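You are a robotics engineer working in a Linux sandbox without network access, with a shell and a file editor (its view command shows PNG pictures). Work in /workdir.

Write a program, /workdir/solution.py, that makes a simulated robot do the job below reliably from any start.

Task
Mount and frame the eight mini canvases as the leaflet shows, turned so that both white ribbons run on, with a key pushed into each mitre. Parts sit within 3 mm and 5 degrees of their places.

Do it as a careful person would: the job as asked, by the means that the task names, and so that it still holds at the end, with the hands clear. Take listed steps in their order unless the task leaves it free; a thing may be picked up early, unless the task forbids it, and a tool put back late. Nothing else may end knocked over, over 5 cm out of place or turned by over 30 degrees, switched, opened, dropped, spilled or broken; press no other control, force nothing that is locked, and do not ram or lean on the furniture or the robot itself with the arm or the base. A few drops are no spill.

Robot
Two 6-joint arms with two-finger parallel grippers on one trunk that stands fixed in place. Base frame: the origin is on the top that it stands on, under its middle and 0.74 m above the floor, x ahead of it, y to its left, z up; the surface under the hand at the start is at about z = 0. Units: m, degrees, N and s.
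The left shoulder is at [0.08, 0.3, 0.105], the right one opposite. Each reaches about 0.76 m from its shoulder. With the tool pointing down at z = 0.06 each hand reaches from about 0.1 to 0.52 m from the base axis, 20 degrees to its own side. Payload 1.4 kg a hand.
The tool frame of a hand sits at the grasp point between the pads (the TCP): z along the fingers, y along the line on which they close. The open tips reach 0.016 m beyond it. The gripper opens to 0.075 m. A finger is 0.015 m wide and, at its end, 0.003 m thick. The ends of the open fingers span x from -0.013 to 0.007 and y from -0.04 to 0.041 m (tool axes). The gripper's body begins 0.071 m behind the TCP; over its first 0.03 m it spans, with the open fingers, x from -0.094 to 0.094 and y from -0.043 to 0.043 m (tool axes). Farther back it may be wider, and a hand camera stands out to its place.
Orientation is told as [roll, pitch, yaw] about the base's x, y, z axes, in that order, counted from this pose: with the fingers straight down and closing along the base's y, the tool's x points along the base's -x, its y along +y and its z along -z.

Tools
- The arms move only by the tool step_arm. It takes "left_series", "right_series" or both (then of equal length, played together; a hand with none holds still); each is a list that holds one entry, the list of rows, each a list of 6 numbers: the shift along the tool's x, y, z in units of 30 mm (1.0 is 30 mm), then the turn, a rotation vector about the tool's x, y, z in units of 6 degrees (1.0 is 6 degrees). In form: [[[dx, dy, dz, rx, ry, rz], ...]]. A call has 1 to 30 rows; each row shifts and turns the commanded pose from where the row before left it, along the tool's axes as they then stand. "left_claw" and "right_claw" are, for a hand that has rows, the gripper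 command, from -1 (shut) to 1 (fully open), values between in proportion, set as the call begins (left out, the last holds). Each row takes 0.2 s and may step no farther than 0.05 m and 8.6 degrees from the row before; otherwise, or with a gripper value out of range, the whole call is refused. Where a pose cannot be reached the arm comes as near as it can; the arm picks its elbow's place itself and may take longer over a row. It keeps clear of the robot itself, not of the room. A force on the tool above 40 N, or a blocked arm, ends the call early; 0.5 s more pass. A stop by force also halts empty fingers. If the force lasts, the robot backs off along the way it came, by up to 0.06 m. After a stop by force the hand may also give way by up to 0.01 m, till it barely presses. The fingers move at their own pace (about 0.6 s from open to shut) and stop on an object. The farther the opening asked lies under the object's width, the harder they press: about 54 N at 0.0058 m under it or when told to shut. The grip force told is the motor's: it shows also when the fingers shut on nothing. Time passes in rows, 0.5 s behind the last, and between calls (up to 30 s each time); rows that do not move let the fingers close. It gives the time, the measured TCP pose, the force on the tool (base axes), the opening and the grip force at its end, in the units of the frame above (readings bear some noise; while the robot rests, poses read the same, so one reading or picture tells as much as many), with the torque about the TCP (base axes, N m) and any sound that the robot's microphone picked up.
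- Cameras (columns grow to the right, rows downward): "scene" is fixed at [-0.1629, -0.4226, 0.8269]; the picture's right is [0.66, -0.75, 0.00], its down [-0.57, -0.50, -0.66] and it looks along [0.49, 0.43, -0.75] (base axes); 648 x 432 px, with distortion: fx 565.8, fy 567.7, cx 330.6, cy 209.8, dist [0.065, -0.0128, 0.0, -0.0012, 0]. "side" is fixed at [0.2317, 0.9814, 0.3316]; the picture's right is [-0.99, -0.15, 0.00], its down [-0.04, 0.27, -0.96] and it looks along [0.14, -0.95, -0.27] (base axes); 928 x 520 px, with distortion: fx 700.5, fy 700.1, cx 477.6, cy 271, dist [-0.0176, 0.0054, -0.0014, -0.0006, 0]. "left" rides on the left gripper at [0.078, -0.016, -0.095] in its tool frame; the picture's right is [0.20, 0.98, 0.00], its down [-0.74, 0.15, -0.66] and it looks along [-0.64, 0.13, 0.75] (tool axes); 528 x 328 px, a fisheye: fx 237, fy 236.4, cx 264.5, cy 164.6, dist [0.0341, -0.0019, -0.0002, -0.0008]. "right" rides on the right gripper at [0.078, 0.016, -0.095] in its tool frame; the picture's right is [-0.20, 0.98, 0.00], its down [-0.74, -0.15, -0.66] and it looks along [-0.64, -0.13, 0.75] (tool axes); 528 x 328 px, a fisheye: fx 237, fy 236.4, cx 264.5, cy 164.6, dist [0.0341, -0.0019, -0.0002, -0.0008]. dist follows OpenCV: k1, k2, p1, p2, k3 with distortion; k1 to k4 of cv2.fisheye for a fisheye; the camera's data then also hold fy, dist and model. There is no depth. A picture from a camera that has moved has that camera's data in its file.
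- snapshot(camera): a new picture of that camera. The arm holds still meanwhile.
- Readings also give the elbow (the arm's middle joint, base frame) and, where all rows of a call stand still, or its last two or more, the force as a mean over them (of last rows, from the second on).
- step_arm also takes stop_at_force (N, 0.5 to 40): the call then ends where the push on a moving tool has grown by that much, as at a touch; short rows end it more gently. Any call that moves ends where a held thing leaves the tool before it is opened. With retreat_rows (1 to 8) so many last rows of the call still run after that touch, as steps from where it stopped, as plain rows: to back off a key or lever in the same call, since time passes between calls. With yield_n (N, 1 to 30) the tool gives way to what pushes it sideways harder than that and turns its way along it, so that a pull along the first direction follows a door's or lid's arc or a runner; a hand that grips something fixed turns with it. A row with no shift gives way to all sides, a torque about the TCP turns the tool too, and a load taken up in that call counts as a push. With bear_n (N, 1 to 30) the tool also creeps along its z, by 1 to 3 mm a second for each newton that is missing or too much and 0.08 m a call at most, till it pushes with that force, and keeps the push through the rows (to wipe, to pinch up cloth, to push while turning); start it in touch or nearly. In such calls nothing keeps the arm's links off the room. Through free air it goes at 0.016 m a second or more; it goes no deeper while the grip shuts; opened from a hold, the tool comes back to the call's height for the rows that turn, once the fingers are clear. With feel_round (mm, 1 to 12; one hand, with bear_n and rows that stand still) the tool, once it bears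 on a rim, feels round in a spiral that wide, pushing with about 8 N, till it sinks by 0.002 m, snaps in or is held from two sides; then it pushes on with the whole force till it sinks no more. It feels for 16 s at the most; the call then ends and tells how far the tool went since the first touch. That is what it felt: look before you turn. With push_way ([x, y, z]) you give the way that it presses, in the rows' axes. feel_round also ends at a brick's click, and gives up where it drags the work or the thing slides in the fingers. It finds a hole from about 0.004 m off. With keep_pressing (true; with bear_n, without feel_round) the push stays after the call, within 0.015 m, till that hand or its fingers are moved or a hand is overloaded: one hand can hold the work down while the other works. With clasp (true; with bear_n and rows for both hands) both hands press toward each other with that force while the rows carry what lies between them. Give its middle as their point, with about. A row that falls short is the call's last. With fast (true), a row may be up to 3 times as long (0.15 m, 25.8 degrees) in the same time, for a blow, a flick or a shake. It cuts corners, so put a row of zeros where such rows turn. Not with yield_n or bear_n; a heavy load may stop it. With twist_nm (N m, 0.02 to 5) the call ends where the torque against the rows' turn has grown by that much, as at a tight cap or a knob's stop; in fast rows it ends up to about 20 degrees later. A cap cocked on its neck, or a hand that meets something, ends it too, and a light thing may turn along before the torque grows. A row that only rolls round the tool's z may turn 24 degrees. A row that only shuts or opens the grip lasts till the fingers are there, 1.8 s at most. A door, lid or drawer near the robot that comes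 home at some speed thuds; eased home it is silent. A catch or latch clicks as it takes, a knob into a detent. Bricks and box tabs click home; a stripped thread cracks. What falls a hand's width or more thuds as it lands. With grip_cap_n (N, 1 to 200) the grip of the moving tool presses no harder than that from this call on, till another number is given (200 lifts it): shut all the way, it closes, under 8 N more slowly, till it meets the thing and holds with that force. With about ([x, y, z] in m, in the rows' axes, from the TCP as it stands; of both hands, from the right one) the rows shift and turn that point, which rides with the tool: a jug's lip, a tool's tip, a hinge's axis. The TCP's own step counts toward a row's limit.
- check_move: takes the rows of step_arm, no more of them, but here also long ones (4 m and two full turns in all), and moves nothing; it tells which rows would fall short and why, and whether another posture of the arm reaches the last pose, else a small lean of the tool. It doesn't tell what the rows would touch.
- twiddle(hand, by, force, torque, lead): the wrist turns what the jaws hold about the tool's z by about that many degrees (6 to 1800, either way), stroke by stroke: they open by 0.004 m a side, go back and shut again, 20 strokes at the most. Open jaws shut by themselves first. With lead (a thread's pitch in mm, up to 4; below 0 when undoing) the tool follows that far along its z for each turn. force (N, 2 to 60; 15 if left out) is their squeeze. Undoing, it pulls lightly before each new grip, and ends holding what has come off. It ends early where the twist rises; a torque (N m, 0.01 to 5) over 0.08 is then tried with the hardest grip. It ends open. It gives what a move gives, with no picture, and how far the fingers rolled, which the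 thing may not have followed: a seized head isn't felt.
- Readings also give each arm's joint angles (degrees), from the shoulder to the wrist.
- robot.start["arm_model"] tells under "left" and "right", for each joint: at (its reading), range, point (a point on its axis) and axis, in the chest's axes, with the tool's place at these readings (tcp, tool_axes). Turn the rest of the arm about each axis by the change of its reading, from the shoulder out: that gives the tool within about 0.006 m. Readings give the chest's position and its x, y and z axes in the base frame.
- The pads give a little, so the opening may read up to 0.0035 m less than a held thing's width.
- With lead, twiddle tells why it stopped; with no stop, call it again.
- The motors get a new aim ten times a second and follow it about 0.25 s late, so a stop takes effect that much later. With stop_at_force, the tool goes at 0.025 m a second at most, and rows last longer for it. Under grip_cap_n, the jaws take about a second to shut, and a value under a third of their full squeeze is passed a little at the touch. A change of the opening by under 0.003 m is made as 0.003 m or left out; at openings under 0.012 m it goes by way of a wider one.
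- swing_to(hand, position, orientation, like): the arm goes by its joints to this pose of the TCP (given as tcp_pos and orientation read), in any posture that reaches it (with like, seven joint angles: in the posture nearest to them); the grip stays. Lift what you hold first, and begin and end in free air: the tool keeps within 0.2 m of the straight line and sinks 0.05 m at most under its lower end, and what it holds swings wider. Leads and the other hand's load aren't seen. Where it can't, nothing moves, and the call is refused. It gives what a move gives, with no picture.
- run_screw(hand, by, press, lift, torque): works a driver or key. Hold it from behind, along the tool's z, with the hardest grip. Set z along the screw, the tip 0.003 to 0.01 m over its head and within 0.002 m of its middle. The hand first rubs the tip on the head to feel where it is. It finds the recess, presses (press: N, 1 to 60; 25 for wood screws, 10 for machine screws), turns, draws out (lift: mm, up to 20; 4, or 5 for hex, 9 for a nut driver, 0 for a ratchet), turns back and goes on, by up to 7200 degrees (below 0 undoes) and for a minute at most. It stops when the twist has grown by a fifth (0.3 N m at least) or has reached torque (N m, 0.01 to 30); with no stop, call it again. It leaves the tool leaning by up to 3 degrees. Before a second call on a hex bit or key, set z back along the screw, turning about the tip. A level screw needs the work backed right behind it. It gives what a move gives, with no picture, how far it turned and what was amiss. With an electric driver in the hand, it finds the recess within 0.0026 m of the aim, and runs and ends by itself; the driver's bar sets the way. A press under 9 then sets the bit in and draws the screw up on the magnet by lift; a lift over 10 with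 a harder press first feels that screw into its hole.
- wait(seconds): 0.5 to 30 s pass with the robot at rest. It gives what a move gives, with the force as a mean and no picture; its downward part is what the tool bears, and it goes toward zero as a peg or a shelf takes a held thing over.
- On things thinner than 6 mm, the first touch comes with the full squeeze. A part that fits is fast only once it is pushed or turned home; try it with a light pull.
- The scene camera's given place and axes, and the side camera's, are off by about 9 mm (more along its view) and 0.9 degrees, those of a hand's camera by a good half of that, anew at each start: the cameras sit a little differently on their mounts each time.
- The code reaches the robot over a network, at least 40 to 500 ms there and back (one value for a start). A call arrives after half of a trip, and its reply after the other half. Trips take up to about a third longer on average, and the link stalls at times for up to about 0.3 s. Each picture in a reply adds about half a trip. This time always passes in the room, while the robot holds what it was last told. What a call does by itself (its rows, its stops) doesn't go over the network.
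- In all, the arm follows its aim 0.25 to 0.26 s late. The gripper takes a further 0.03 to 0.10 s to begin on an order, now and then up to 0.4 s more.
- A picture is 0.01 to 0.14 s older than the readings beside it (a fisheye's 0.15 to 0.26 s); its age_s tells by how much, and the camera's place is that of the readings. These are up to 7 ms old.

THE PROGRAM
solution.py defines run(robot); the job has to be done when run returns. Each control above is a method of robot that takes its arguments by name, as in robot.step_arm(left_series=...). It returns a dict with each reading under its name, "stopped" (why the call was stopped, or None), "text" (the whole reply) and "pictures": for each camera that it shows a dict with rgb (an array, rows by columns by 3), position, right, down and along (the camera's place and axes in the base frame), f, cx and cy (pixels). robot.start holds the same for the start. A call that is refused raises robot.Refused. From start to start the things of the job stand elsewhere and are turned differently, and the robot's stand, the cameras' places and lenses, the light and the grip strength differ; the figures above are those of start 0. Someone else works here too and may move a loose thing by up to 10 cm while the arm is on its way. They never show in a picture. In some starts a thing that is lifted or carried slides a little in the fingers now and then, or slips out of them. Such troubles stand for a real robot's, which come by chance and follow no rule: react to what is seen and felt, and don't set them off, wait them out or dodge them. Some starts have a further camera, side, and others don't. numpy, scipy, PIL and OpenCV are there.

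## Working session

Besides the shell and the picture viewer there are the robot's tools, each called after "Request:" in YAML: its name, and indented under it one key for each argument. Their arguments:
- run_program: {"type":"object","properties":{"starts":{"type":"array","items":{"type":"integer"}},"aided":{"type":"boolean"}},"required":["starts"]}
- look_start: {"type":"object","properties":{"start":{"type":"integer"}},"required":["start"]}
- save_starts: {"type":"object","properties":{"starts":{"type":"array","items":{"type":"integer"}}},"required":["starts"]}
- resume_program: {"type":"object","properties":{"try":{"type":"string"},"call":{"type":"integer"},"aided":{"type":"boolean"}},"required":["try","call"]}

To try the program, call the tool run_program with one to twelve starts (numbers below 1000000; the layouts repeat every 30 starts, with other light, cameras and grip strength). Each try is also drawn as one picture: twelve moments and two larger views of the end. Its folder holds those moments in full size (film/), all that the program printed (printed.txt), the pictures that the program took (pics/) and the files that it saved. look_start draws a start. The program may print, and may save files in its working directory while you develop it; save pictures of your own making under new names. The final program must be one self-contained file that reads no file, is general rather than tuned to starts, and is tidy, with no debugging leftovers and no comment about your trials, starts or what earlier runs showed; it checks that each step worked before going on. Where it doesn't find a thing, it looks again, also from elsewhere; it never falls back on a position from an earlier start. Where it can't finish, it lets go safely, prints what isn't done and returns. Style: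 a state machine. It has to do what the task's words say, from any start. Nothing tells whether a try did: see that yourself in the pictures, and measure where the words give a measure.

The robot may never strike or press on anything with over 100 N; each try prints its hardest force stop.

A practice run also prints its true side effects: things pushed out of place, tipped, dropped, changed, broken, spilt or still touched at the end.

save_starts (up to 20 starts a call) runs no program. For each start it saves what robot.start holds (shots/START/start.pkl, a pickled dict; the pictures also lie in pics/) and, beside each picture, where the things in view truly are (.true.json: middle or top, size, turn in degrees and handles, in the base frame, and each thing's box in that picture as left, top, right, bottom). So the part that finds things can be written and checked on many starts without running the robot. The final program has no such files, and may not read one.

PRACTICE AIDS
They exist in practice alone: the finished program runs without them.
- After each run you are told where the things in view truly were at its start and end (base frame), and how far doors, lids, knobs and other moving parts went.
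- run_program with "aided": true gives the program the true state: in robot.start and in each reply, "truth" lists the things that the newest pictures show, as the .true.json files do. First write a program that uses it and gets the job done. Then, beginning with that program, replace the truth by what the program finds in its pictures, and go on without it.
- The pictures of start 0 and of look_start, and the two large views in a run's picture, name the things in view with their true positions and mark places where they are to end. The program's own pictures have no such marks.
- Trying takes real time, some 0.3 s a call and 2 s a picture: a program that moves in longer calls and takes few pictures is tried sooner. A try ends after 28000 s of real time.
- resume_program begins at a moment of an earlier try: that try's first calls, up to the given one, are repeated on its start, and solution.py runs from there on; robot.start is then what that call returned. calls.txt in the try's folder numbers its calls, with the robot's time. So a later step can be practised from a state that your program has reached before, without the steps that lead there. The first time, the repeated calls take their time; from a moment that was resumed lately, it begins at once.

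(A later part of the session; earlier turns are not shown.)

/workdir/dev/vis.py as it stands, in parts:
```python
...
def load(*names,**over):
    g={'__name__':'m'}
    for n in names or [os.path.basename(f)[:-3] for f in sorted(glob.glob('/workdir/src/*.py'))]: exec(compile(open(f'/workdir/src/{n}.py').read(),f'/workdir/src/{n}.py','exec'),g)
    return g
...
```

Request:
run_program:
  starts: [316,317,318,319,320,321,322,323,324,325,326,327]

```text
start 316: the program ran to its end; ended at 855 s after 504 calls; force stops 0; side effects: none; picture: runs/045_start316/film.png
truly, at the start (base frame, m): long frame bar middle [0.467, 0.086, 0.01], turned -93.0 degrees; long frame bar middle [0.518, 0.074, 0.01], turned 90.0 degrees; short frame bar middle [0.356, 0.299, 0.01], turned -4.0 degrees; short frame bar middle [0.356, -0.156, 0.01], turned -174.0 degrees; bow-tie key middle [0.525, 0.383, 0.009], turned 97.0 degrees; bow-tie key middle [0.307, -0.269, 0.009], turned -164.0 degrees; bow-tie key middle [0.607, 0.45, 0.009], turned -6.0 degrees; bow-tie key middle [0.369, -0.244, 0.009], turned -101.0 degrees; purple mini canvas middle [0.173, -0.309, 0.008], turned 20.0 degrees; blue mini canvas middle [0.402, 0.364, 0.008], turned -92.0 degrees; teal mini canvas middle [0.441, -0.316, 0.008], turned -91.0 degrees; green mini canvas middle [0.17, 0.374, 0.008], turned 74.0 degrees; pink mini canvas middle [0.619, 0.349, 0.008], turned 134.0 degrees; red mini canvas middle [0.064, -0.113, 0.008], turned 39.0 degrees; orange mini canvas middle [0.272, 0.363, 0.008], turned -173.0 degrees; yellow mini canvas middle [0.196, -0.212, 0.008], turned 166.0 degrees
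truly, at the end (base frame, m): long frame bar middle [0.238, 0.075, 0.024], turned 90.0 degrees; long frame bar middle [0.402, 0.075, 0.024], turned -90.0 degrees; short frame bar middle [0.32, 0.223, 0.024], turned 0.0 degrees; short frame bar middle [0.32, -0.073, 0.024], turned 180.0 degrees; bow-tie key middle [0.399, 0.22, 0.033], turned 134.0 degrees; bow-tie key middle [0.241, -0.069, 0.033], turned -45.0 degrees; bow-tie key middle [0.24, 0.22, 0.033], turned -135.0 degrees; bow-tie key middle [0.399, -0.07, 0.033], turned 46.0 degrees; purple mini canvas middle [0.353, 0.172, 0.03], turned -90.0 degrees; blue mini canvas middle [0.353, 0.108, 0.03], turned -90.0 degrees; teal mini canvas middle [0.352, 0.043, 0.03], turned -90.0 degrees; green mini canvas middle [0.353, -0.022, 0.03], turned -90.0 degrees; pink mini canvas middle [0.288, 0.172, 0.03], turned -90.0 degrees; red mini canvas middle [0.287, 0.107, 0.03], turned -90.0 degrees; orange mini canvas middle [0.288, 0.042, 0.03], turned -90.0 degrees; yellow mini canvas middle [0.288, -0.023, 0.03], turned -90.0 degrees
All canvases, bars and keys are in place.

start 317: the program ran to its end; ended at 947 s after 493 calls; force stops 0; side effects: none; picture: runs/045_start317/film.png
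truly, at the start (base frame, m): long frame bar middle [0.471, -0.253, 0.01], turned -90.0 degrees; long frame bar middle [0.517, -0.27, 0.01], turned 89.0 degrees; short frame bar middle [0.303, -0.016, 0.01], turned 1.0 degrees; short frame bar middle [0.215, -0.432, 0.01], turned 169.0 degrees; bow-tie key middle [0.428, 0.002, 0.009], turned -85.0 degrees; bow-tie key middle [0.456, -0.475, 0.009], turned -119.0 degrees; bow-tie key middle [0.139, -0.009, 0.009], turned 34.0 degrees; bow-tie key middle [0.573, -0.537, 0.009], turned -23.0 degrees; purple mini canvas middle [0.143, -0.221, 0.008], turned -111.0 degrees; blue mini canvas middle [0.36, 0.062, 0.008], turned -74.0 degrees; teal mini canvas middle [0.371, -0.619, 0.008], turned 168.0 degrees; green mini canvas middle [0.487, 0.152, 0.008], turned -28.0 degrees; pink mini canvas middle [0.511, 0.063, 0.008], turned 146.0 degrees; red mini canvas middle [0.22, -0.623, 0.008], turned -42.0 degrees; orange mini canvas middle [0.137, -0.087, 0.008], turned 78.0 degrees; yellow mini canvas middle [0.188, -0.523, 0.008], turned -75.0 degrees
truly, at the end (base frame, m): long frame bar middle [0.237, -0.225, 0.024], turned 90.0 degrees; long frame bar middle [0.403, -0.225, 0.024], turned -90.0 degrees; short frame bar middle [0.32, -0.078, 0.024], turned 0.0 degrees; short frame bar middle [0.32, -0.373, 0.024], turned -180.0 degrees; bow-tie key middle [0.4, -0.081, 0.033], turned -45.0 degrees; bow-tie key middle [0.4, -0.37, 0.033], turned -134.0 degrees; bow-tie key middle [0.24, -0.08, 0.033], turned -136.0 degrees; bow-tie key middle [0.241, -0.37, 0.033], turned -46.0 degrees; purple mini canvas middle [0.352, -0.128, 0.03], turned -90.0 degrees; blue mini canvas middle [0.352, -0.193, 0.03], turned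 -90.0 degrees; teal mini canvas middle [0.352, -0.257, 0.03], turned -90.0 degrees; green mini canvas middle [0.352, -0.323, 0.03], turned -90.0 degrees; pink mini canvas middle [0.287, -0.128, 0.03], turned -90.0 degrees; red mini canvas middle [0.287, -0.192, 0.03], turned -90.0 degrees; orange mini canvas middle [0.287, -0.257, 0.03], turned -90.0 degrees; yellow mini canvas middle [0.287, -0.323, 0.03], turned -90.0 degrees
All canvases, bars and keys are in place.

start 318: the program ran to its end; ended at 731 s after 491 calls; force stops 0; side effects: none; picture: runs/045_start318/film.png
truly, at the start (base frame, m): long frame bar middle [0.47, -0.222, 0.01], turned -88.0 degrees; long frame bar middle [0.517, -0.225, 0.01], turned 90.0 degrees; short frame bar middle [0.333, -0.007, 0.01], turned -1.0 degrees; short frame bar middle [0.337, -0.434, 0.01], turned -180.0 degrees; bow-tie key middle [0.463, 0.083, 0.009], turned 31.0 degrees; bow-tie key middle [0.187, -0.289, 0.009], turned 158.0 degrees; bow-tie key middle [0.32, 0.044, 0.009], turned 142.0 degrees; bow-tie key middle [0.142, -0.31, 0.009], turned -57.0 degrees; purple mini canvas middle [0.377, -0.632, 0.008], turned -166.0 degrees; blue mini canvas middle [0.663, 0.109, 0.008], turned -139.0 degrees; teal mini canvas middle [0.506, -0.636, 0.008], turned -85.0 degrees; green mini canvas middle [0.129, -0.106, 0.008], turned -15.0 degrees; pink mini canvas middle [0.581, 0.056, 0.008], turned -107.0 degrees; red mini canvas middle [0.294, -0.61, 0.008], turned -140.0 degrees; orange mini canvas middle [0.135, -0.002, 0.008], turned -111.0 degrees; yellow mini canvas middle [0.198, -0.488, 0.008], turned 93.0 degrees
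truly, at the end (base frame, m): long frame bar middle [0.402, -0.225, 0.024], turned -90.0 degrees; long frame bar middle [0.237, -0.225, 0.024], turned 90.0 degrees; short frame bar middle [0.32, -0.078, 0.024], turned 0.0 degrees; short frame bar middle [0.32, -0.373, 0.024], turned -180.0 degrees; bow-tie key middle [0.24, -0.081, 0.033], turned 45.0 degrees; bow-tie key middle [0.24, -0.37, 0.033], turned 135.0 degrees; bow-tie key middle [0.4, -0.369, 0.033], turned 45.0 degrees; bow-tie key middle [0.399, -0.081, 0.033], turned -46.0 degrees; purple mini canvas middle [0.352, -0.128, 0.03], turned -90.0 degrees; blue mini canvas middle [0.352, -0.192, 0.03], turned -90.0 degrees; teal mini canvas middle [0.353, -0.258, 0.03], turned -90.0 degrees; green mini canvas middle [0.352, -0.323, 0.03], turned -90.0 degrees; pink mini canvas middle [0.287, -0.127, 0.03], turned -90.0 degrees; red mini canvas middle [0.287, -0.193, 0.03], turned -90.0 degrees; orange mini canvas middle [0.287, -0.258, 0.03], turned -90.0 degrees; yellow mini canvas middle [0.287, -0.322, 0.03], turned -90.0 degrees
All canvases, bars and keys are in place.

start 319: the program ran to its end; ended at 919 s after 540 calls; force stops 0; side effects: none; picture: runs/045_start319/film.png
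truly, at the start (base frame, m): long frame bar middle [0.468, -0.004, 0.01], turned -89.0 degrees; long frame bar middle [0.515, 0.026, 0.01], turned 90.0 degrees; short frame bar middle [0.203, 0.217, 0.01], turned -180.0 degrees; short frame bar middle [0.334, -0.196, 0.01], turned 179.0 degrees; bow-tie key middle [0.325, 0.232, 0.009], turned 106.0 degrees; bow-tie key middle [0.358, -0.249, 0.009], turned 132.0 degrees; bow-tie key middle [0.517, 0.259, 0.009], turned -107.0 degrees; bow-tie key middle [0.465, -0.328, 0.009], turned -25.0 degrees; purple mini canvas middle [0.385, -0.371, 0.008], turned -61.0 degrees; blue mini canvas middle [0.418, 0.288, 0.008], turned 139.0 degrees; teal mini canvas middle [0.596, -0.276, 0.008], turned -71.0 degrees; green mini canvas middle [0.253, 0.31, 0.008], turned 105.0 degrees; pink mini canvas middle [0.513, 0.342, 0.008], turned -82.0 degrees; red mini canvas middle [0.216, -0.269, 0.008], turned 49.0 degrees; orange mini canvas middle [0.61, 0.301, 0.008], turned -74.0 degrees; yellow mini canvas middle [0.151, -0.029, 0.008], turned 36.0 degrees
truly, at the end (base frame, m): long frame bar middle [0.403, 0.025, 0.024], turned -90.0 degrees; long frame bar middle [0.237, 0.025, 0.024], turned 90.0 degrees; short frame bar middle [0.32, 0.173, 0.024], turned 0.0 degrees; short frame bar middle [0.32, -0.123, 0.024], turned 180.0 degrees; bow-tie key middle [0.24, 0.169, 0.033], turned 45.0 degrees; bow-tie key middle [0.24, -0.12, 0.033], turned 135.0 degrees; bow-tie key middle [0.399, 0.17, 0.033], turned -44.0 degrees; bow-tie key middle [0.399, -0.12, 0.033], turned -135.0 degrees; purple mini canvas middle [0.352, 0.122, 0.03], turned -90.0 degrees; blue mini canvas middle [0.352, 0.058, 0.03], turned -90.0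 degrees; teal mini canvas middle [0.352, -0.008, 0.03], turned -90.0 degrees; green mini canvas middle [0.353, -0.072, 0.03], turned -89.0 degrees; pink mini canvas middle [0.288, 0.122, 0.03], turned -90.0 degrees; red mini canvas middle [0.288, 0.057, 0.03], turned -90.0 degrees; orange mini canvas middle [0.288, -0.008, 0.03], turned -90.0 degrees; yellow mini canvas middle [0.287, -0.072, 0.03], turned -90.0 degrees
All canvases, bars and keys are in place.

start 320: the program ran to its end; ended at 849 s after 508 calls; force stops 0; side effects: none; picture: runs/045_start320/film.png
truly, at the start (base frame, m): long frame bar middle [0.46, 0.164, 0.01], turned -90.0 degrees; long frame bar middle [0.517, 0.175, 0.01], turned 90.0 degrees; short frame bar middle [0.303, 0.38, 0.01], turned 2.0 degrees; short frame bar middle [0.331, -0.083, 0.01], turned 171.0 degrees; bow-tie key middle [0.126, 0.203, 0.009], turned 90.0 degrees; bow-tie key middle [0.472, -0.055, 0.009], turned -108.0 degrees; bow-tie key middle [0.501, 0.428, 0.009], turned 59.0 degrees; bow-tie key middle [0.558, -0.11, 0.009], turned -128.0 degrees; purple mini canvas middle [0.128, -0.006, 0.008], turned 35.0 degrees; blue mini canvas middle [0.431, 0.448, 0.008], turned 171.0 degrees; teal mini canvas middle [0.36, -0.168, 0.008], turned 23.0 degrees; green mini canvas middle [0.163, 0.46, 0.008], turned 84.0 degrees; pink mini canvas middle [0.651, 0.44, 0.008], turned 0.0 degrees; red mini canvas middle [0.29, -0.262, 0.008], turned 11.0 degrees; orange mini canvas middle [0.239, 0.441, 0.008], turned -1.0 degrees; yellow mini canvas middle [0.211, -0.185, 0.008], turned 58.0 degrees
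truly, at the end (base frame, m): long frame bar middle [0.402, 0.175, 0.024], turned -90.0 degrees; long frame bar middle [0.237, 0.175, 0.024], turned 90.0 degrees; short frame bar middle [0.32, 0.322, 0.024], turned 0.0 degrees; short frame bar middle [0.319, 0.028, 0.024], turned -180.0 degrees; bow-tie key middle [0.24, 0.32, 0.033], turned 45.0 degrees; bow-tie key middle [0.399, 0.03, 0.033], turned -136.0 degrees; bow-tie key middle [0.24, 0.031, 0.033], turned 134.0 degrees; bow-tie key middle [0.399, 0.319, 0.033], turned 136.0 degrees; purple mini canvas middle [0.352, 0.273, 0.03], turned -90.0 degrees; blue mini canvas middle [0.352, 0.207, 0.03], turned -90.0 degrees; teal mini canvas middle [0.352, 0.142, 0.03], turned -90.0 degrees; green mini canvas middle [0.352, 0.078, 0.03], turned -90.0 degrees; pink mini canvas middle [0.287, 0.272, 0.03], turned -91.0 degrees; red mini canvas middle [0.287, 0.208, 0.03], turned -90.0 degrees; orange mini canvas middle [0.287, 0.142, 0.03], turned -90.0 degrees; yellow mini canvas middle [0.287, 0.078, 0.03], turned -90.0 degrees
All canvases, bars and keys are in place.

start 321: the program ran to its end; ended at 1008 s after 501 calls; force stops 0; side effects: none; picture: runs/045_start321/film.png
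truly, at the start (base frame, m): long frame bar middle [0.465, 0.075, 0.01], turned -90.0 degrees; long frame bar middle [0.514, 0.051, 0.01], turned 89.0 degrees; short frame bar middle [0.147, 0.06, 0.01], turned -110.0 degrees; short frame bar middle [0.348, -0.142, 0.01], turned 178.0 degrees; bow-tie key middle [0.396, 0.361, 0.009], turned 122.0 degrees; bow-tie key middle [0.455, -0.2, 0.009], turned -136.0 degrees; bow-tie key middle [0.164, 0.191, 0.009], turned -3.0 degrees; bow-tie key middle [0.608, -0.212, 0.009], turned 124.0 degrees; purple mini canvas middle [0.145, -0.206, 0.008], turned -101.0 degrees; blue mini canvas middle [0.316, 0.357, 0.008], turned -13.0 degrees; teal mini canvas middle [0.438, -0.369, 0.008], turned 99.0 degrees; green mini canvas middle [0.211, 0.353, 0.008], turned -9.0 degrees; pink mini canvas middle [0.502, 0.377, 0.008], turned -118.0 degrees; red mini canvas middle [0.295, -0.215, 0.008], turned -145.0 degrees; orange mini canvas middle [0.404, 0.284, 0.008], turned 28.0 degrees; yellow mini canvas middle [0.427, -0.268, 0.008], turned 68.0 degrees
truly, at the end (base frame, m): long frame bar middle [0.237, 0.074, 0.024], turned 90.0 degrees; long frame bar middle [0.402, 0.075, 0.024], turned -90.0 degrees; short frame bar middle [0.319, 0.223, 0.024], turned 0.0 degrees; short frame bar middle [0.32, -0.073, 0.024], turned 180.0 degrees; bow-tie key middle [0.398, 0.219, 0.033], turned 135.0 degrees; bow-tie key middle [0.24, -0.07, 0.033], turned -45.0 degrees; bow-tie key middle [0.24, 0.219, 0.033], turned 45.0 degrees; bow-tie key middle [0.399, -0.07, 0.033], turned 46.0 degrees; purple mini canvas middle [0.352, 0.172, 0.03], turned -90.0 degrees; blue mini canvas middle [0.352, 0.108, 0.03], turned -90.0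 degrees; teal mini canvas middle [0.353, 0.043, 0.03], turned -90.0 degrees; green mini canvas middle [0.352, -0.022, 0.03], turned -90.0 degrees; pink mini canvas middle [0.287, 0.173, 0.03], turned -90.0 degrees; red mini canvas middle [0.287, 0.107, 0.03], turned -90.0 degrees; orange mini canvas middle [0.287, 0.042, 0.03], turned -90.0 degrees; yellow mini canvas middle [0.287, -0.023, 0.03], turned -90.0 degrees
All canvases, bars and keys are in place.

start 322: the program ran to its end; ended at 910 s after 496 calls; force stops 0; side effects: none; picture: runs/045_start322/film.png
truly, at the start (base frame, m): long frame bar middle [0.463, -0.119, 0.01], turned -91.0 degrees; long frame bar middle [0.514, -0.101, 0.01], turned 90.0 degrees; short frame bar middle [0.204, 0.083, 0.01], turned 176.0 degrees; short frame bar middle [0.27, -0.427, 0.01], turned -64.0 degrees; bow-tie key middle [0.57, 0.144, 0.009], turned -71.0 degrees; bow-tie key middle [0.351, -0.327, 0.009], turned 9.0 degrees; bow-tie key middle [0.498, 0.11, 0.009], turned 92.0 degrees; bow-tie key middle [0.435, -0.364, 0.009], turned 70.0 degrees; purple mini canvas middle [0.144, -0.368, 0.008], turned 4.0 degrees; blue mini canvas middle [0.384, 0.119, 0.008], turned -110.0 degrees; teal mini canvas middle [0.585, -0.453, 0.008], turned -141.0 degrees; green mini canvas middle [0.152, 0.166, 0.008], turned 26.0 degrees; pink mini canvas middle [0.524, 0.214, 0.008], turned 15.0 degrees; red mini canvas middle [0.493, -0.36, 0.008], turned -9.0 degrees; orange mini canvas middle [0.245, 0.166, 0.008], turned -134.0 degrees; yellow mini canvas middle [0.415, -0.463, 0.008], turned 128.0 degrees
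truly, at the end (base frame, m): long frame bar middle [0.237, -0.125, 0.024], turned 90.0 degrees; long frame bar middle [0.402, -0.125, 0.024], turned -90.0 degrees; short frame bar middle [0.32, -0.272, 0.024], turned -180.0 degrees; short frame bar middle [0.32, 0.022, 0.024], turned 1.0 degrees; bow-tie key middle [0.399, -0.269, 0.033], turned 45.0 degrees; bow-tie key middle [0.24, -0.27, 0.033], turned -44.0 degrees; bow-tie key middle [0.399, 0.02, 0.033], turned 135.0 degrees; bow-tie key middle [0.24, 0.019, 0.033], turned 45.0 degrees; purple mini canvas middle [0.352, -0.027, 0.03], turned -90.0 degrees; blue mini canvas middle [0.352, -0.092, 0.03], turned -90.0 degrees; teal mini canvas middle [0.353, -0.157, 0.03], turned -90.0 degrees; green mini canvas middle [0.352, -0.223, 0.03], turned -90.0 degrees; pink mini canvas middle [0.287, -0.028, 0.03], turned -90.0 degrees; red mini canvas middle [0.287, -0.092, 0.03], turned -90.0 degrees; orange mini canvas middle [0.287, -0.158, 0.03], turned -90.0 degrees; yellow mini canvas middle [0.287, -0.223, 0.03], turned -90.0 degrees
All canvases, bars and keys are in place.

start 323: the program ran to its end; ended at 904 s after 520 calls; force stops 0; side effects: none; picture: runs/045_start323/film.png
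truly, at the start (base frame, m): long frame bar middle [0.425, 0.15, 0.01], turned -90.0 degrees; long frame bar middle [0.467, 0.125, 0.01], turned 90.0 degrees; short frame bar middle [0.259, 0.339, 0.01], turned 2.0 degrees; short frame bar middle [0.293, -0.1, 0.01], turned -178.0 degrees; bow-tie key middle [0.478, 0.388, 0.009], turned -107.0 degrees; bow-tie key middle [0.437, -0.12, 0.009], turned -162.0 degrees; bow-tie key middle [0.413, 0.536, 0.009], turned 137.0 degrees; bow-tie key middle [0.112, -0.019, 0.009], turned -63.0 degrees; purple mini canvas middle [0.289, -0.17, 0.008], turned 136.0 degrees; blue mini canvas middle [0.262, 0.408, 0.008], turned -144.0 degrees; teal mini canvas middle [0.537, -0.169, 0.008], turned -133.0 degrees; green mini canvas middle [0.143, 0.414, 0.008], turned 1.0 degrees; pink mini canvas middle [0.378, 0.413, 0.008], turned -135.0 degrees; red mini canvas middle [0.316, -0.282, 0.008], turned -95.0 degrees; orange mini canvas middle [-0.003, 0.199, 0.008], turned -3.0 degrees; yellow mini canvas middle [0.176, -0.234, 0.008], turned 109.0 degrees
truly, at the end (base frame, m): long frame bar middle [0.352, 0.125, 0.024], turned -90.0 degrees; long frame bar middle [0.187, 0.126, 0.024], turned 90.0 degrees; short frame bar middle [0.269, 0.273, 0.024], turned 0.0 degrees; short frame bar middle [0.27, -0.023, 0.024], turned -180.0 degrees; bow-tie key middle [0.189, 0.27, 0.033], turned 44.0 degrees; bow-tie key middle [0.19, -0.019, 0.033], turned -47.0 degrees; bow-tie key middle [0.349, -0.019, 0.033], turned 45.0 degrees; bow-tie key middle [0.349, 0.269, 0.033], turned -45.0 degrees; purple mini canvas middle [0.302, 0.222, 0.03], turned -90.0 degrees; blue mini canvas middle [0.302, 0.158, 0.03], turned -90.0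 degrees; teal mini canvas middle [0.302, 0.092, 0.03], turned -90.0 degrees; green mini canvas middle [0.302, 0.028, 0.03], turned -90.0 degrees; pink mini canvas middle [0.237, 0.222, 0.03], turned -90.0 degrees; red mini canvas middle [0.237, 0.158, 0.03], turned -90.0 degrees; orange mini canvas middle [0.237, 0.093, 0.03], turned -90.0 degrees; yellow mini canvas middle [0.237, 0.028, 0.03], turned -90.0 degrees
All canvases, bars and keys are in place.

start 324: the program ran to its end; ended at 973 s after 447 calls; force stops 0; side effects: clock marker tipped; clock marker tipped; marker block was pushed out of place; clock marker was pushed out of place; clock nut was pushed out of place; washer board was pushed out of place; picture: runs/045_start324/film.png
truly, at the start (base frame, m): long frame bar middle [0.472, 0.193, 0.01], turned -89.0 degrees; long frame bar middle [0.517, 0.175, 0.01], turned 90.0 degrees; short frame bar middle [0.316, 0.384, 0.01], turned 4.0 degrees; short frame bar middle [0.325, -0.064, 0.01], turned 177.0 degrees; bow-tie key middle [0.484, 0.393, 0.009], turned -165.0 degrees; bow-tie key middle [0.047, 0.126, 0.009], turned 102.0 degrees; bow-tie key middle [0.518, 0.44, 0.009], turned -64.0 degrees; bow-tie key middle [0.478, -0.033, 0.009], turned -51.0 degrees; purple mini canvas middle [0.298, -0.149, 0.008], turned 101.0 degrees; blue mini canvas middle [0.457, 0.461, 0.008], turned 153.0 degrees; teal mini canvas middle [0.476, -0.189, 0.008], turned 151.0 degrees; green mini canvas middle [0.144, 0.419, 0.008], turned -5.0 degrees; pink mini canvas middle [0.689, 0.476, 0.008], turned -151.0 degrees; red mini canvas middle [0.48, -0.095, 0.008], turned 157.0 degrees; orange mini canvas middle [0.367,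 0.471, 0.008], turned -26.0 degrees; yellow mini canvas middle [0.171, -0.102, 0.008], turned -45.0 degrees
truly, at the end (base frame, m): long frame bar middle [0.472, 0.193, 0.01], turned -89.0 degrees; long frame bar middle [0.517, 0.175, 0.01], turned 90.0 degrees; short frame bar middle [0.316, 0.384, 0.01], turned 4.0 degrees; short frame bar middle [0.325, -0.064, 0.01], turned 177.0 degrees; bow-tie key middle [0.484, 0.393, 0.009], turned -165.0 degrees; bow-tie key middle [0.047, 0.126, 0.009], turned 102.0 degrees; bow-tie key middle [0.518, 0.44, 0.009], turned -64.0 degrees; bow-tie key middle [0.478, -0.033, 0.009], turned -51.0 degrees; purple mini canvas middle [0.352, 0.273, 0.03], turned -90.0 degrees; blue mini canvas middle [0.353, 0.207, 0.03], turned -90.0 degrees; teal mini canvas middle [0.353, 0.143, 0.03], turned -90.0 degrees; green mini canvas middle [0.352, 0.078, 0.03], turned -90.0 degrees; pink mini canvas middle [0.11, 0.611, 0.02], turned -68.0 degrees; red mini canvas middle [0.288, 0.207, 0.03], turned -90.0 degrees; orange mini canvas middle [0.287, 0.143, 0.03], turned -90.0 degrees; yellow mini canvas middle [0.287, 0.078, 0.03], turned -90.0 degrees
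Not done: pink canvas, long bar, long bar, short bar, short bar, key, key, key, key

start 325: the program ran to its end; ended at 807 s after 516 calls; force stops 0; side effects: none; picture: runs/045_start325/film.png
truly, at the start (base frame, m): long frame bar middle [0.471, 0.191, 0.01], turned -88.0 degrees; long frame bar middle [0.517, 0.175, 0.01], turned 90.0 degrees; short frame bar middle [0.362, 0.393, 0.01], turned -7.0 degrees; short frame bar middle [0.319, -0.044, 0.01], turned -180.0 degrees; bow-tie key middle [0.463, 0.582, 0.009], turned -82.0 degrees; bow-tie key middle [0.478, -0.035, 0.009], turned 106.0 degrees; bow-tie key middle [0.501, 0.542, 0.009], turned 57.0 degrees; bow-tie key middle [0.555, -0.148, 0.009], turned 122.0 degrees; purple mini canvas middle [0.146, -0.197, 0.008], turned -80.0 degrees; blue mini canvas middle [0.444, 0.47, 0.008], turned -63.0 degrees; teal mini canvas middle [0.27, -0.105, 0.008], turned -2.0 degrees; green mini canvas middle [0.144, 0.242, 0.008], turned -11.0 degrees; pink mini canvas middle [0.263, 0.48, 0.008], turned -89.0 degrees; red mini canvas middle [0.106, -0.007, 0.008], turned -57.0 degrees; orange mini canvas middle [0.577, 0.449, 0.008], turned 78.0 degrees; yellow mini canvas middle [0.278, -0.222, 0.008], turned -29.0 degrees
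truly, at the end (base frame, m): long frame bar middle [0.237, 0.175, 0.024], turned 90.0 degrees; long frame bar middle [0.403, 0.175, 0.024], turned -90.0 degrees; short frame bar middle [0.32, 0.323, 0.024], turned 0.0 degrees; short frame bar middle [0.32, 0.027, 0.024], turned 180.0 degrees; bow-tie key middle [0.399, 0.03, 0.033], turned -135.0 degrees; bow-tie key middle [0.241, 0.03, 0.033], turned 134.0 degrees; bow-tie key middle [0.24, 0.32, 0.033], turned -135.0 degrees; bow-tie key middle [0.399, 0.319, 0.033], turned -45.0 degrees; purple mini canvas middle [0.352, 0.273, 0.03], turned -90.0 degrees; blue mini canvas middle [0.352, 0.207, 0.03], turned -90.0 degrees; teal mini canvas middle [0.353, 0.142, 0.03], turned -90.0 degrees; green mini canvas middle [0.352, 0.078, 0.03], turned -90.0 degrees; pink mini canvas middle [0.287, 0.272, 0.03], turned -90.0 degrees; red mini canvas middle [0.287, 0.207, 0.03], turned -90.0 degrees; orange mini canvas middle [0.287, 0.143, 0.03], turned -90.0 degrees; yellow mini canvas middle [0.287, 0.078, 0.03], turned -90.0 degrees
All canvases, bars and keys are in place.

start 326: the program ran to its end; ended at 961 s after 528 calls; force stops 0; side effects: none; picture: runs/045_start326/film.png
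truly, at the start (base frame, m): long frame bar middle [0.472, -0.123, 0.01], turned -91.0 degrees; long frame bar middle [0.517, -0.125, 0.01], turned 90.0 degrees; short frame bar middle [0.146, 0.12, 0.01], turned 16.0 degrees; short frame bar middle [0.306, -0.347, 0.01], turned 167.0 degrees; bow-tie key middle [0.467, 0.212, 0.009], turned -37.0 degrees; bow-tie key middle [0.162, -0.227, 0.009], turned -42.0 degrees; bow-tie key middle [0.506, 0.118, 0.009], turned -99.0 degrees; bow-tie key middle [0.386, -0.427, 0.009], turned -11.0 degrees; purple mini canvas middle [0.147, -0.481, 0.008], turned 7.0 degrees; blue mini canvas middle [0.423, 0.146, 0.008], turned 107.0 degrees; teal mini canvas middle [0.435, -0.553, 0.008], turned 150.0 degrees; green mini canvas middle [0.534, 0.227, 0.008], turned 8.0 degrees; pink mini canvas middle [0.341, 0.109, 0.008], turned 84.0 degrees; red mini canvas middle [0.45, -0.38, 0.008], turned 171.0 degrees; orange mini canvas middle [0.09, -0.051, 0.008], turned -22.0 degrees; yellow mini canvas middle [0.127, -0.167, 0.008], turned 18.0 degrees
truly, at the end (base frame, m): long frame bar middle [0.402, -0.125, 0.024], turned -90.0 degrees; long frame bar middle [0.237, -0.125, 0.024], turned 90.0 degrees; short frame bar middle [0.32, 0.023, 0.024], turned 0.0 degrees; short frame bar middle [0.32, -0.272, 0.024], turned -180.0 degrees; bow-tie key middle [0.24, 0.02, 0.033], turned -135.0 degrees; bow-tie key middle [0.399, -0.269, 0.033], turned 45.0 degrees; bow-tie key middle [0.399, 0.02, 0.033], turned -45.0 degrees; bow-tie key middle [0.24, -0.269, 0.033], turned -45.0 degrees; purple mini canvas middle [0.352, -0.027, 0.03], turned -90.0 degrees; blue mini canvas middle [0.352, -0.093, 0.03], turned -90.0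 degrees; teal mini canvas middle [0.352, -0.158, 0.03], turned -90.0 degrees; green mini canvas middle [0.352, -0.222, 0.03], turned -90.0 degrees; pink mini canvas middle [0.287, -0.027, 0.03], turned -90.0 degrees; red mini canvas middle [0.287, -0.092, 0.03], turned -90.0 degrees; orange mini canvas middle [0.288, -0.157, 0.03], turned -90.0 degrees; yellow mini canvas middle [0.287, -0.222, 0.03], turned -90.0 degrees
All canvases, bars and keys are in place.

start 327: the program ran to its end; ended at 836 s after 522 calls; force stops 0; side effects: none; picture: runs/045_start327/film.png
truly, at the start (base frame, m): long frame bar middle [0.462, 0.038, 0.01], turned -92.0 degrees; long frame bar middle [0.518, -0.029, 0.01], turned 89.0 degrees; short frame bar middle [0.333, 0.251, 0.01], turned -5.0 degrees; short frame bar middle [0.352, -0.225, 0.01], turned 178.0 degrees; bow-tie key middle [0.465, 0.342, 0.009], turned 27.0 degrees; bow-tie key middle [0.642, -0.223, 0.009], turned 166.0 degrees; bow-tie key middle [0.499, 0.262, 0.009], turned 134.0 degrees; bow-tie key middle [0.46, -0.322, 0.009], turned 152.0 degrees; purple mini canvas middle [0.307, -0.299, 0.008], turned 119.0 degrees; blue mini canvas middle [0.147, 0.234, 0.008], turned -36.0 degrees; teal mini canvas middle [0.39, -0.305, 0.008], turned -80.0 degrees; green mini canvas middle [0.173, 0.321, 0.008], turned -110.0 degrees; pink mini canvas middle [0.605, 0.319, 0.008], turned -8.0 degrees; red mini canvas middle [0.199, -0.353, 0.008], turned 73.0 degrees; orange mini canvas middle [0.334, 0.326, 0.008], turned -98.0 degrees; yellow mini canvas middle [0.121, -0.115, 0.008], turned 28.0 degrees
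truly, at the end (base frame, m): long frame bar middle [0.402, 0.025, 0.024], turned -90.0 degrees; long frame bar middle [0.237, 0.025, 0.024], turned 90.0 degrees; short frame bar middle [0.32, 0.173, 0.024], turned 0.0 degrees; short frame bar middle [0.32, -0.123, 0.024], turned 180.0 degrees; bow-tie key middle [0.24, 0.17, 0.033], turned 45.0 degrees; bow-tie key middle [0.399, -0.12, 0.033], turned -135.0 degrees; bow-tie key middle [0.399, 0.169, 0.033], turned 135.0 degrees; bow-tie key middle [0.24, -0.119, 0.033], turned -45.0 degrees; purple mini canvas middle [0.352, 0.122, 0.03], turned -90.0 degrees; blue mini canvas middle [0.352, 0.058, 0.03], turned -90.0 degrees; teal mini canvas middle [0.352, -0.007, 0.03], turned -90.0 degrees; green mini canvas middle [0.352, -0.073, 0.03], turned -90.0 degrees; pink mini canvas middle [0.287, 0.122, 0.03], turned -90.0 degrees; red mini canvas middle [0.288, 0.057, 0.03], turned -90.0 degrees; orange mini canvas middle [0.288, -0.008, 0.03], turned -90.0 degrees; yellow mini canvas middle [0.287, -0.073, 0.03], turned -90.0 degrees
All canvases, bars and keys are in place.
```

View /workdir/runs/045_start324/film.png

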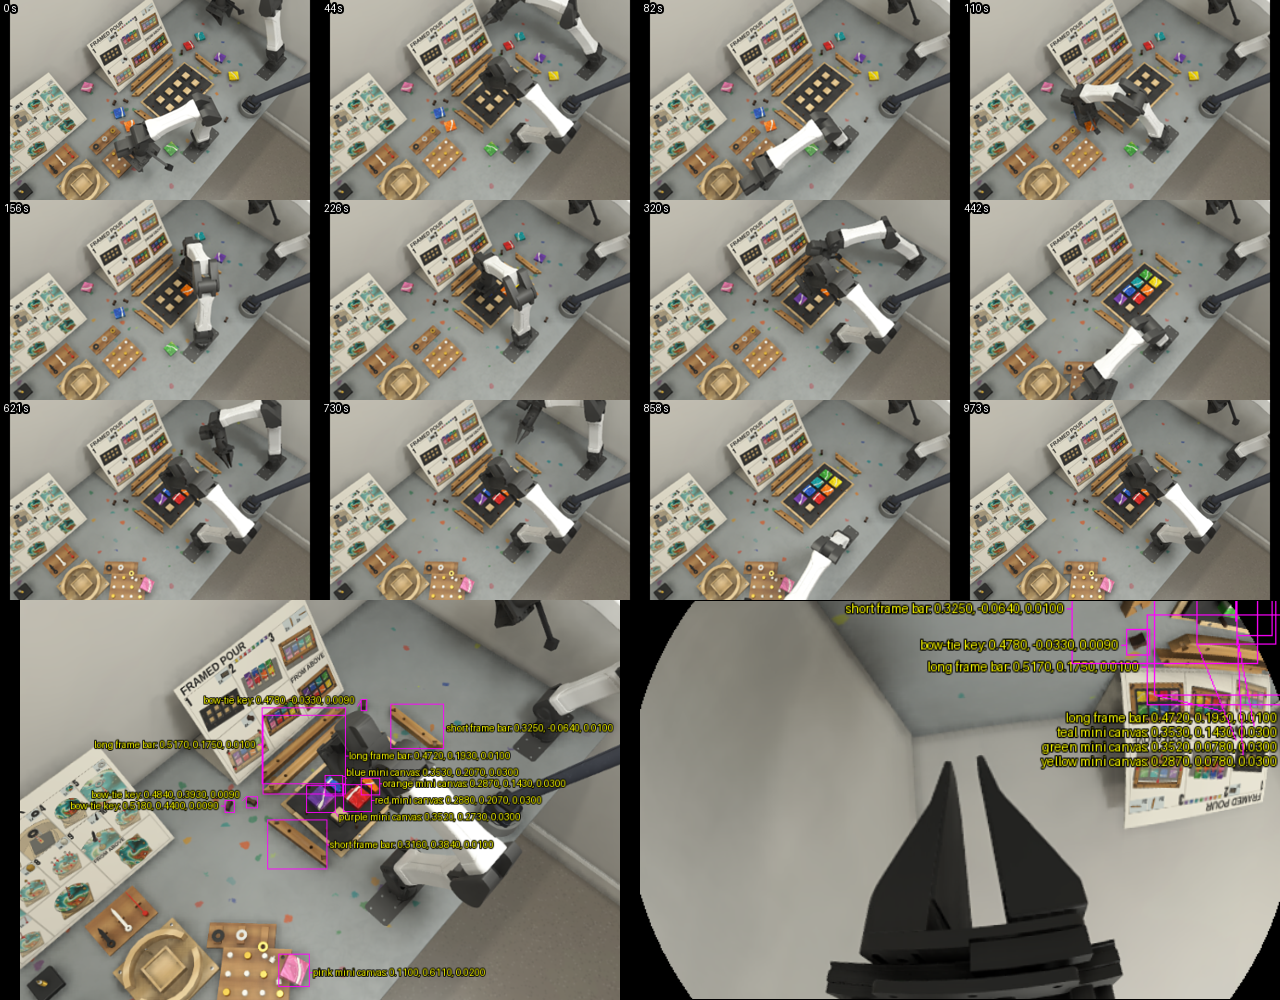

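```bash
cd /workdir; cat runs/045_start324/printed.txt; awk '{printf "%s:%s:%s ", $1,$2,substr($4,1,4)}' runs/045_start324/calls.txt | fold -w 220; ls runs/045_start324/pics | grep png | tr '\n' ' ' | fold -w 220; grep -n "pink" runs/042_start294/out.txt | cut -c1-200
```

```text
Not done: pink canvas, long bar, long bar, short bar, short bar, key, key, key, key
1:0.9:swin 2:4.4:step 3:5.3:swin 4:9.1:step 5:14.2:step 6:14.4:snap 7:17.5:step 8:17.7:snap 9:21.6:step 10:21.8:snap 11:27.2:step 12:31.5:step 13:31.7:snap 14:35.0:step 15:35.1:snap 16:38.9:step 17:39.1:snap 18:44.3:step
 19:44.4:snap 20:50.0:step 21:53.6:step 22:53.7:snap 23:57.3:step 24:57.4:snap 25:62.2:step 26:62.4:snap 27:66.5:step 28:66.7:snap 29:70.5:step 30:70.6:snap 31:75.5:step 32:75.7:snap 33:81.7:step 34:81.9:snap 35:86.4:ste
p 36:86.5:snap 37:90.3:step 38:90.5:snap 39:96.0:step 40:96.1:snap 41:98.0:swin 42:104.1:step 43:104.2:snap 44:107.0:step 45:107.2:snap 46:109.5:step 47:111.6:step 48:111.8:snap 49:115.5:step 50:115.6:snap 51:118.1:step 
52:119.0:swin 53:119.2:snap 54:120.8:step 55:121.0:snap 56:122.9:step 57:123.1:snap 58:125.2:step 59:125.4:snap 60:126.9:step 61:129.0:step 62:129.2:snap 63:130.9:swin 64:137.3:step 65:137.4:snap 66:139.9:step 67:140.1:s
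nap 68:141.8:step 69:143.8:step 70:144.1:snap 71:147.8:step 72:148.0:snap 73:150.6:step 74:151.5:swin 75:151.7:snap 76:153.6:step 77:153.7:snap 78:155.8:step 79:155.9:snap 80:157.5:step 81:159.6:step 82:159.8:snap 83:161
.6:swin 84:165.9:step 85:166.1:snap 86:168.9:step 87:169.2:snap 88:171.4:step 89:173.9:step 90:174.0:snap 91:178.5:step 92:178.7:snap 93:181.4:step 94:182.3:swin 95:182.5:snap 96:184.2:step 97:184.4:snap 98:186.1:step 99
:186.2:snap 100:188.1:step 101:188.3:snap 102:190.4:step 103:190.6:snap 104:192.1:step 105:194.2:step 106:194.4:snap 107:196.0:swin 108:199.5:step 109:199.7:snap 110:202.3:step 111:202.5:snap 112:204.9:step 113:207.2:ste
p 114:207.4:snap 115:213.5:step 116:213.7:snap 117:216.3:step 118:217.2:swin 119:217.4:snap 120:219.2:step 121:219.3:snap 122:221.2:step 123:221.4:snap 124:223.3:step 125:223.5:snap 126:225.5:step 127:225.7:snap 128:228.
0:step 129:228.2:snap 130:229.8:step 131:231.9:step 132:232.1:snap 133:233.7:swin 134:240.4:step 135:243.3:step 136:243.5:snap 137:245.7:step 138:245.9:snap 139:247.5:step 140:250.0:step 141:250.1:snap 142:257.1:step 143
:259.5:step 144:259.7:snap 145:262.2:step 146:263.1:swin 147:263.3:snap 148:265.0:step 149:265.2:snap 150:266.9:step 151:267.1:snap 152:269.0:step 153:269.1:snap 154:271.2:step 155:271.4:snap 156:272.9:step 157:275.0:ste
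p 158:275.2:snap 159:280.1:step 160:281.0:swin 161:284.5:step 162:284.7:snap 163:287.1:step 164:287.3:snap 165:288.8:step 166:289.0:snap 167:290.6:step 168:292.9:step 169:293.1:snap 170:299.1:step 171:299.3:snap 172:301.
9:step 173:302.8:swin 174:303.0:snap 175:304.8:step 176:305.0:snap 177:306.8:step 178:307.0:snap 179:309.0:step 180:309.2:snap 181:311.3:step 182:311.5:snap 183:313.7:step 184:315.8:step 185:316.0:snap 186:319.6:swin 187
:322.5:step 188:322.6:snap 189:325.6:step 190:325.8:snap 191:327.7:step 192:327.9:snap 193:330.3:step 194:332.6:step 195:332.8:snap 196:339.1:step 197:339.3:snap 198:342.0:step 199:343.3:step 200:345.6:step 201:345.7:sna
p 202:350.4:step 203:351.2:swin 204:355.0:step 205:355.1:snap 206:358.0:step 207:358.1:snap 208:360.4:step 209:362.6:step 210:362.8:snap 211:368.3:step 212:368.5:snap 213:371.0:step 214:371.9:swin 215:372.1:snap 216:374.
0:step 217:374.2:snap 218:376.4:step 219:376.5:snap 220:378.0:step 221:380.1:step 222:380.3:snap 223:390.6:swin 224:395.7:step 225:397.0:step 226:398.3:step 227:398.5:snap 228:405.7:swin 229:406.9:step 230:407.1:snap 231
:409.7:step 232:409.8:snap 233:411.2:step 234:411.4:snap 235:412.8:step 236:413.2:snap 237:415.2:step 238:415.4:snap 239:417.1:step 240:417.3:snap 241:419.3:step 242:422.2:step 243:422.3:snap 244:431.1:step 245:431.2:sna
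p 246:433.8:step 247:435.2:step 248:437.9:step 249:438.0:snap 250:439.2:swin 251:442.4:step 252:442.6:snap 253:446.6:step 254:446.8:snap 255:449.4:step 256:449.6:snap 257:452.7:step 258:452.9:snap 259:459.0:step 260:459.
2:snap 261:464.9:step 262:471.0:step 263:471.2:snap 264:477.7:step 265:482.4:step 266:482.6:snap 267:486.0:step 268:486.1:snap 269:489.4:step 270:489.6:snap 271:493.3:step 272:493.5:snap 273:497.2:step 274:497.3:snap 275
:501.7:step 276:501.9:snap 277:508.0:step 278:508.2:snap 279:512.7:step 280:519.3:step 281:519.4:snap 282:526.7:step 283:531.4:step 284:531.6:snap 285:536.4:step 286:536.6:snap 287:543.2:step 288:543.4:snap 289:549.0:ste
p 290:549.2:snap 291:556.1:step 292:556.2:snap 293:558.7:step 294:558.9:snap 295:563.5:step 296:563.6:snap 297:567.7:step 298:567.9:snap 299:571.5:step 300:571.6:snap 301:575.9:step 302:576.1:snap 303:582.5:step 304:588.
6:step 305:588.8:snap 306:595.5:step 307:602.3:step 308:603.4:step 309:603.5:snap 310:606.8:step 311:607.0:snap 312:612.1:step 313:612.2:snap 314:617.2:step 315:620.9:step 316:621.1:snap 317:624.9:step 318:625.1:snap 319
:629.9:step 320:630.1:snap 321:635.2:step 322:642.0:step 323:644.4:step 324:644.6:snap 325:650.9:step 326:651.1:snap 327:653.4:step 328:653.6:snap 329:657.0:step 330:657.2:snap 331:663.2:step 332:663.4:snap 333:669.5:ste
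p 334:669.9:snap 335:674.9:step 336:675.0:snap 337:679.9:step 338:680.1:snap 339:685.4:step 340:689.6:step 341:689.8:snap 342:693.0:step 343:693.3:snap 344:700.7:step 345:702.0:step 346:706.3:step 347:706.5:snap 348:710.
0:step 349:710.2:snap 350:714.1:step 351:714.4:snap 352:721.2:step 353:725.1:step 354:725.3:snap 355:729.7:step 356:730.1:snap 357:734.8:step 358:738.0:step 359:738.2:snap 360:741.8:step 361:742.0:snap 362:747.6:step 363
:747.8:snap 364:753.6:step 365:753.8:snap 366:757.1:step 367:757.3:snap 368:762.2:step 369:765.8:step 370:766.0:snap 371:770.1:step 372:776.7:step 373:776.8:snap 374:780.0:step 375:780.2:snap 376:785.8:step 377:785.9:sna
p 378:789.2:step 379:789.3:snap 380:794.5:step 381:799.1:step 382:799.3:snap 383:803.1:step 384:803.2:snap 385:806.9:step 386:807.1:snap 387:811.3:step 388:811.5:snap 389:816.6:step 390:822.1:step 391:822.3:snap 392:825.
4:step 393:825.5:snap 394:829.1:step 395:829.3:snap 396:834.4:step 397:834.6:snap 398:836.2:swin 399:840.5:step 400:840.7:snap 401:843.5:step 402:843.7:snap 403:850.2:step 404:850.3:snap 405:853.6:step 406:853.7:snap 407
:858.1:step 408:858.3:snap 409:865.6:step 410:865.9:snap 411:871.1:step 412:871.2:snap 413:876.0:step 414:880.9:step 415:881.1:snap 416:884.4:step 417:884.6:snap 418:889.1:step 419:889.3:snap 420:897.1:step 421:897.2:sna
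p 422:902.4:step 423:908.3:step 424:908.5:snap 425:912.0:step 426:912.2:snap 427:917.2:step 428:923.5:step 429:923.7:snap 430:926.9:step 431:927.0:snap 432:934.4:step 433:941.1:step 434:942.4:step 435:942.5:snap 436:945.
6:step 437:945.8:snap 438:949.6:step 439:949.9:snap 440:955.6:step 441:959.7:step 442:959.9:snap 443:964.0:step 444:964.2:snap 445:968.7:step 446:968.9:snap 447:973.2:step 000_left.png 000_right.png 000_scene.png 000_side.png 008_left.png 010_left.png 013_left.png 017_right.png 020_right.png 022_right.png 025_right.png 029_left.png 032_left.png 034_left.png 037_left.png 040_left.png 043_le
ft.png 046_left.png 048_left.png 051_left.png 054_left.png 058_left.png 060_left.png 064_left.png 067_left.png 070_left.png 072_left.png 075_left.png 077_left.png 080_left.png 084_left.png 087_left.png 090_left.png 093_l
eft.png 096_left.png 098_left.png 101_left.png 104_left.png 108_left.png 110_left.png 113_left.png 116_left.png 119_left.png 121_left.png 123_left.png 126_left.png 128_left.png 131_left.png 135_left.png 137_left.png 140_
left.png 143_left.png 146_left.png 148_left.png 150_left.png 152_left.png 155_left.png 157_left.png 160_left.png 165_left.png 167_left.png 170_left.png 174_left.png 177_left.png 179_left.png 181_left.png 183_left.png 186
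_left.png 189_left.png 193_right.png 196_right.png 198_right.png 201_right.png 203_right.png 207_right.png 209_right.png 211_right.png 213_right.png 215_right.png 218_right.png 222_right.png 224_right.png 226_right.png 2
29_right.png 232_right.png 236_right.png 240_left.png 243_left.png 246_left.png 248_left.png 251_left.png 253_left.png 255_left.png 259_left.png 265_left.png 268_left.png 270_left.png 272_left.png 274_left.png 276_left.p
ng 278_left.png 282_left.png 284_left.png 288_left.png 292_left.png 294_left.png 296_left.png 298_left.png 300_left.png 304_right.png 307_left.png 309_left.png 311_left.png 313_left.png 316_left.png 318_left.png 320_left
.png 323_right.png 327_left.png 329_left.png 331_left.png 333_left.png 336_left.png 338_left.png 340_left.png 342_left.png 344_left.png 346_left.png 350_right.png 354_left.png 356_left.png 358_left.png 362_right.png 364_
right.png 366_right.png 370_left.png 372_left.png 374_left.png 377_left.png 379_left.png 381_left.png 383_left.png 385_left.png 388_right.png 391_right.png 395_left.png 397_left.png 399_left.png 402_right.png 405_right.p
ng 408_left.png 410_left.png 412_left.png 414_left.png 416_left.png 419_right.png 423_left.png 425_left.png 427_left.png 429_left.png 432_right.png 434_right.png 436_right.png 439_right.png 442_left.png 444_left.png 446_
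left.png 448_left.png 451_left.png 453_left.png 455_left.png 457_left.png 460_left.png 462_left.png 464_left.png 467_right.png 469_right.png 471_right.png 473_right.png 477_left.png 479_left.png 482_right.png 484_right.p
ng 488_left.png 490_left.png 492_left.png 496_right.png 498_right.png 500_right.png 7:[15 36s] search -> search missing blue,teal,gree,pink,red ,oran,long,long,shor,shor,key,key,key 
12:[18 46s] search -> search missing blue,teal,pink,red ,oran,long,long,shor,key 
15:[21 56s] search -> search missing blue,teal,pink,oran,long,long,shor 
18:[23 61s] search -> search missing blue,pink,oran,long,shor 
20:[25 66s] search -> search missing pink,oran,long,shor 
21:[27 71s] search -> search missing pink,oran,long,shor 
22:[29 79s] search -> search missing pink,oran,long,shor 
24:[31 84s] search -> search missing pink,oran,long 
25:[33 88s]    found pink canvas (0.697 0.459 -0.000 y-151 t0) 
123:[233 429s] choose -> approach pink canvas (0.697 0.460 -0.000 y-151 t0) left cost 3.32 pitch 51 STAGE (0.097 0.584 0.003 y-91 t0) sb0 
125:[238 444s] choose -> approach pink canvas (0.697 0.460 -0.001 y-151 t0) left cost 3.63 pitch 49 STAGE (0.142 0.001 0.003 y166 t0) sb1 (9s)
130:[255 480s] bring -> set_down pink canvas (0.133 -0.011 0.041 y142 t1) left cost 0.87 pitch 49 STAGE (0.131 -0.015 0.003 y142 t0) sb1 
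132:[259 488s] choose -> approach pink canvas (0.135 -0.019 -0.000 y144 t0) left cost 0.01 pitch 0 seat (0.294 0.259 0.022 y-90 t0) sb1 
137:[269 508s]    MOVED pink canvas held [  -1.90   -0.10   24.27 -179.88    0.06   -1.27]
138:[269 508s] bring -> bring pink canvas (0.299 0.264 0.058 y-91 t1) left cost 0.00 pitch 1 seat (0.294 0.259 0.022 y-90 t0) sb1 
139:[271 510s]    MOVED pink canvas held [  -1.87   -0.10   28.52 -179.91    0.02   -0.63]
140:[271 510s] bring -> bring pink canvas (0.296 0.261 0.059 y-90 t1) left cost 0.00 pitch 1 seat (0.294 0.259 0.022 y-90 t0) sb1 
141:[273 511s] bring -> aim pink canvas (0.295 0.258 0.063 y-90 t0) left cost 0.00 pitch 0 seat (0.294 0.259 0.022 y-90 t0) sb1 
```

```bash
cd /workdir; python - <<'E'
import cv2,numpy as np,json
d='runs/045_start324/pics/'; ims=[]
for n in (243,246,248,251,253,255,259,265,268):
    im=cv2.imread(d+f'{n}_left.png'); j=json.load(open(d+f'{n}_left.json'))
    print(n,{k:np.round(v,3).tolist() for k,v in j.items() if k in('position','along','down')})
    cv2.putText(im,str(n),(5,320),0,.6,(0,255,255),2); ims.append(im)
cv2.imwrite('v/a.png',np.vstack([np.hstack(ims[i:i+3]) for i in range(0,9,3)]))
E
sed -n 223,252p runs/045_start324/calls.txt | cut -c1-200; sed -n 122,131p runs/042_start294/out.txt | cut -c1-200
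```

```text
243 {'position': [0.073, 0.032, 0.125], 'down': [0.787, -0.101, 0.609], 'along': [0.614, 0.027, -0.789]}
246 {'position': [0.075, 0.032, 0.174], 'down': [0.791, -0.098, 0.604], 'along': [0.609, 0.029, -0.793]}
248 {'position': [0.312, 0.128, 0.174], 'down': [-0.069, 0.732, 0.678], 'along': [-0.187, 0.658, -0.729]}
251 {'position': [0.31, 0.129, 0.146], 'down': [-0.076, 0.734, 0.674], 'along': [-0.182, 0.655, -0.734]}
253 {'position': [0.312, 0.128, 0.138], 'down': [-0.052, 0.73, 0.682], 'along': [-0.204, 0.661, -0.722]}
255 {'position': [0.311, 0.128, 0.133], 'down': [-0.062, 0.732, 0.678], 'along': [-0.197, 0.657, -0.728]}
259 {'position': [0.312, 0.129, 0.17], 'down': [-0.059, 0.731, 0.68], 'along': [-0.201, 0.658, -0.725]}
265 {'position': [0.533, 0.413, 0.049], 'down': [-0.02, 0.265, 0.964], 'along': [0.904, 0.416, -0.096]}
268 {'position': [0.524, 0.41, 0.059], 'down': [0.019, 0.284, 0.959], 'along': [0.907, 0.399, -0.136]}
223 390.6 s swing_to
224 395.7 s step_arm
225 397.0 s step_arm
226 398.3 s step_arm
227 398.5 s snapshot
228 405.7 s swing_to
229 406.9 s step_arm
230 407.1 s snapshot
231 409.7 s step_arm
232 409.8 s snapshot
233 411.2 s step_arm
234 411.4 s snapshot
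235 412.8 s step_arm
236 413.2 s snapshot
237 415.2 s step_arm
238 415.4 s snapshot
239 417.1 s step_arm
240 417.3 s snapshot
241 419.3 s step_arm
242 422.2 s step_arm
243 422.3 s snapshot
244 431.1 s step_arm
245 431.2 s snapshot
246 433.8 s step_arm
247 435.2 s step_arm
248 437.9 s step_arm
249 438.0 s snapshot
250 439.2 s swing_to
251 442.4 s step_arm
252 442.6 s snapshot
[233 429s] release -> choose [-0.11  0.24  0.05 -0.16 -0.40  0.17] m0 n0 [ 0.8 -0.6 -2.6] 
[233 429s] choose -> approach pink canvas (0.697 0.460 -0.000 y-151 t0) left cost 3.32 pitch 51 STAGE (0.097 0.584 0.003 y-91 t0) sb0 
[238 444s] approach -> choose [  2.62   1.49 -48.72  -0.14   0.40  -0.22] 
[238 444s] choose -> approach pink canvas (0.697 0.460 -0.001 y-151 t0) left cost 3.63 pitch 49 STAGE (0.142 0.001 0.003 y166 t0) sb1 (9s)
[241 456s] approach -> descend [ -4.30  -0.12 -50.44  -0.40  -0.97  -0.16] 
[249 464s] descend -> grip [2.22 1.70 1.22 0.17 0.06 0.11] 
[250 467s] grip -> lift 0.0497 
[252 469s] lift -> bring  
[255 480s] bring -> set_down pink canvas (0.133 -0.011 0.041 y142 t1) left cost 0.87 pitch 49 STAGE (0.131 -0.015 0.003 y142 t0) sb1 
[259 488s] set_down -> choose  
```

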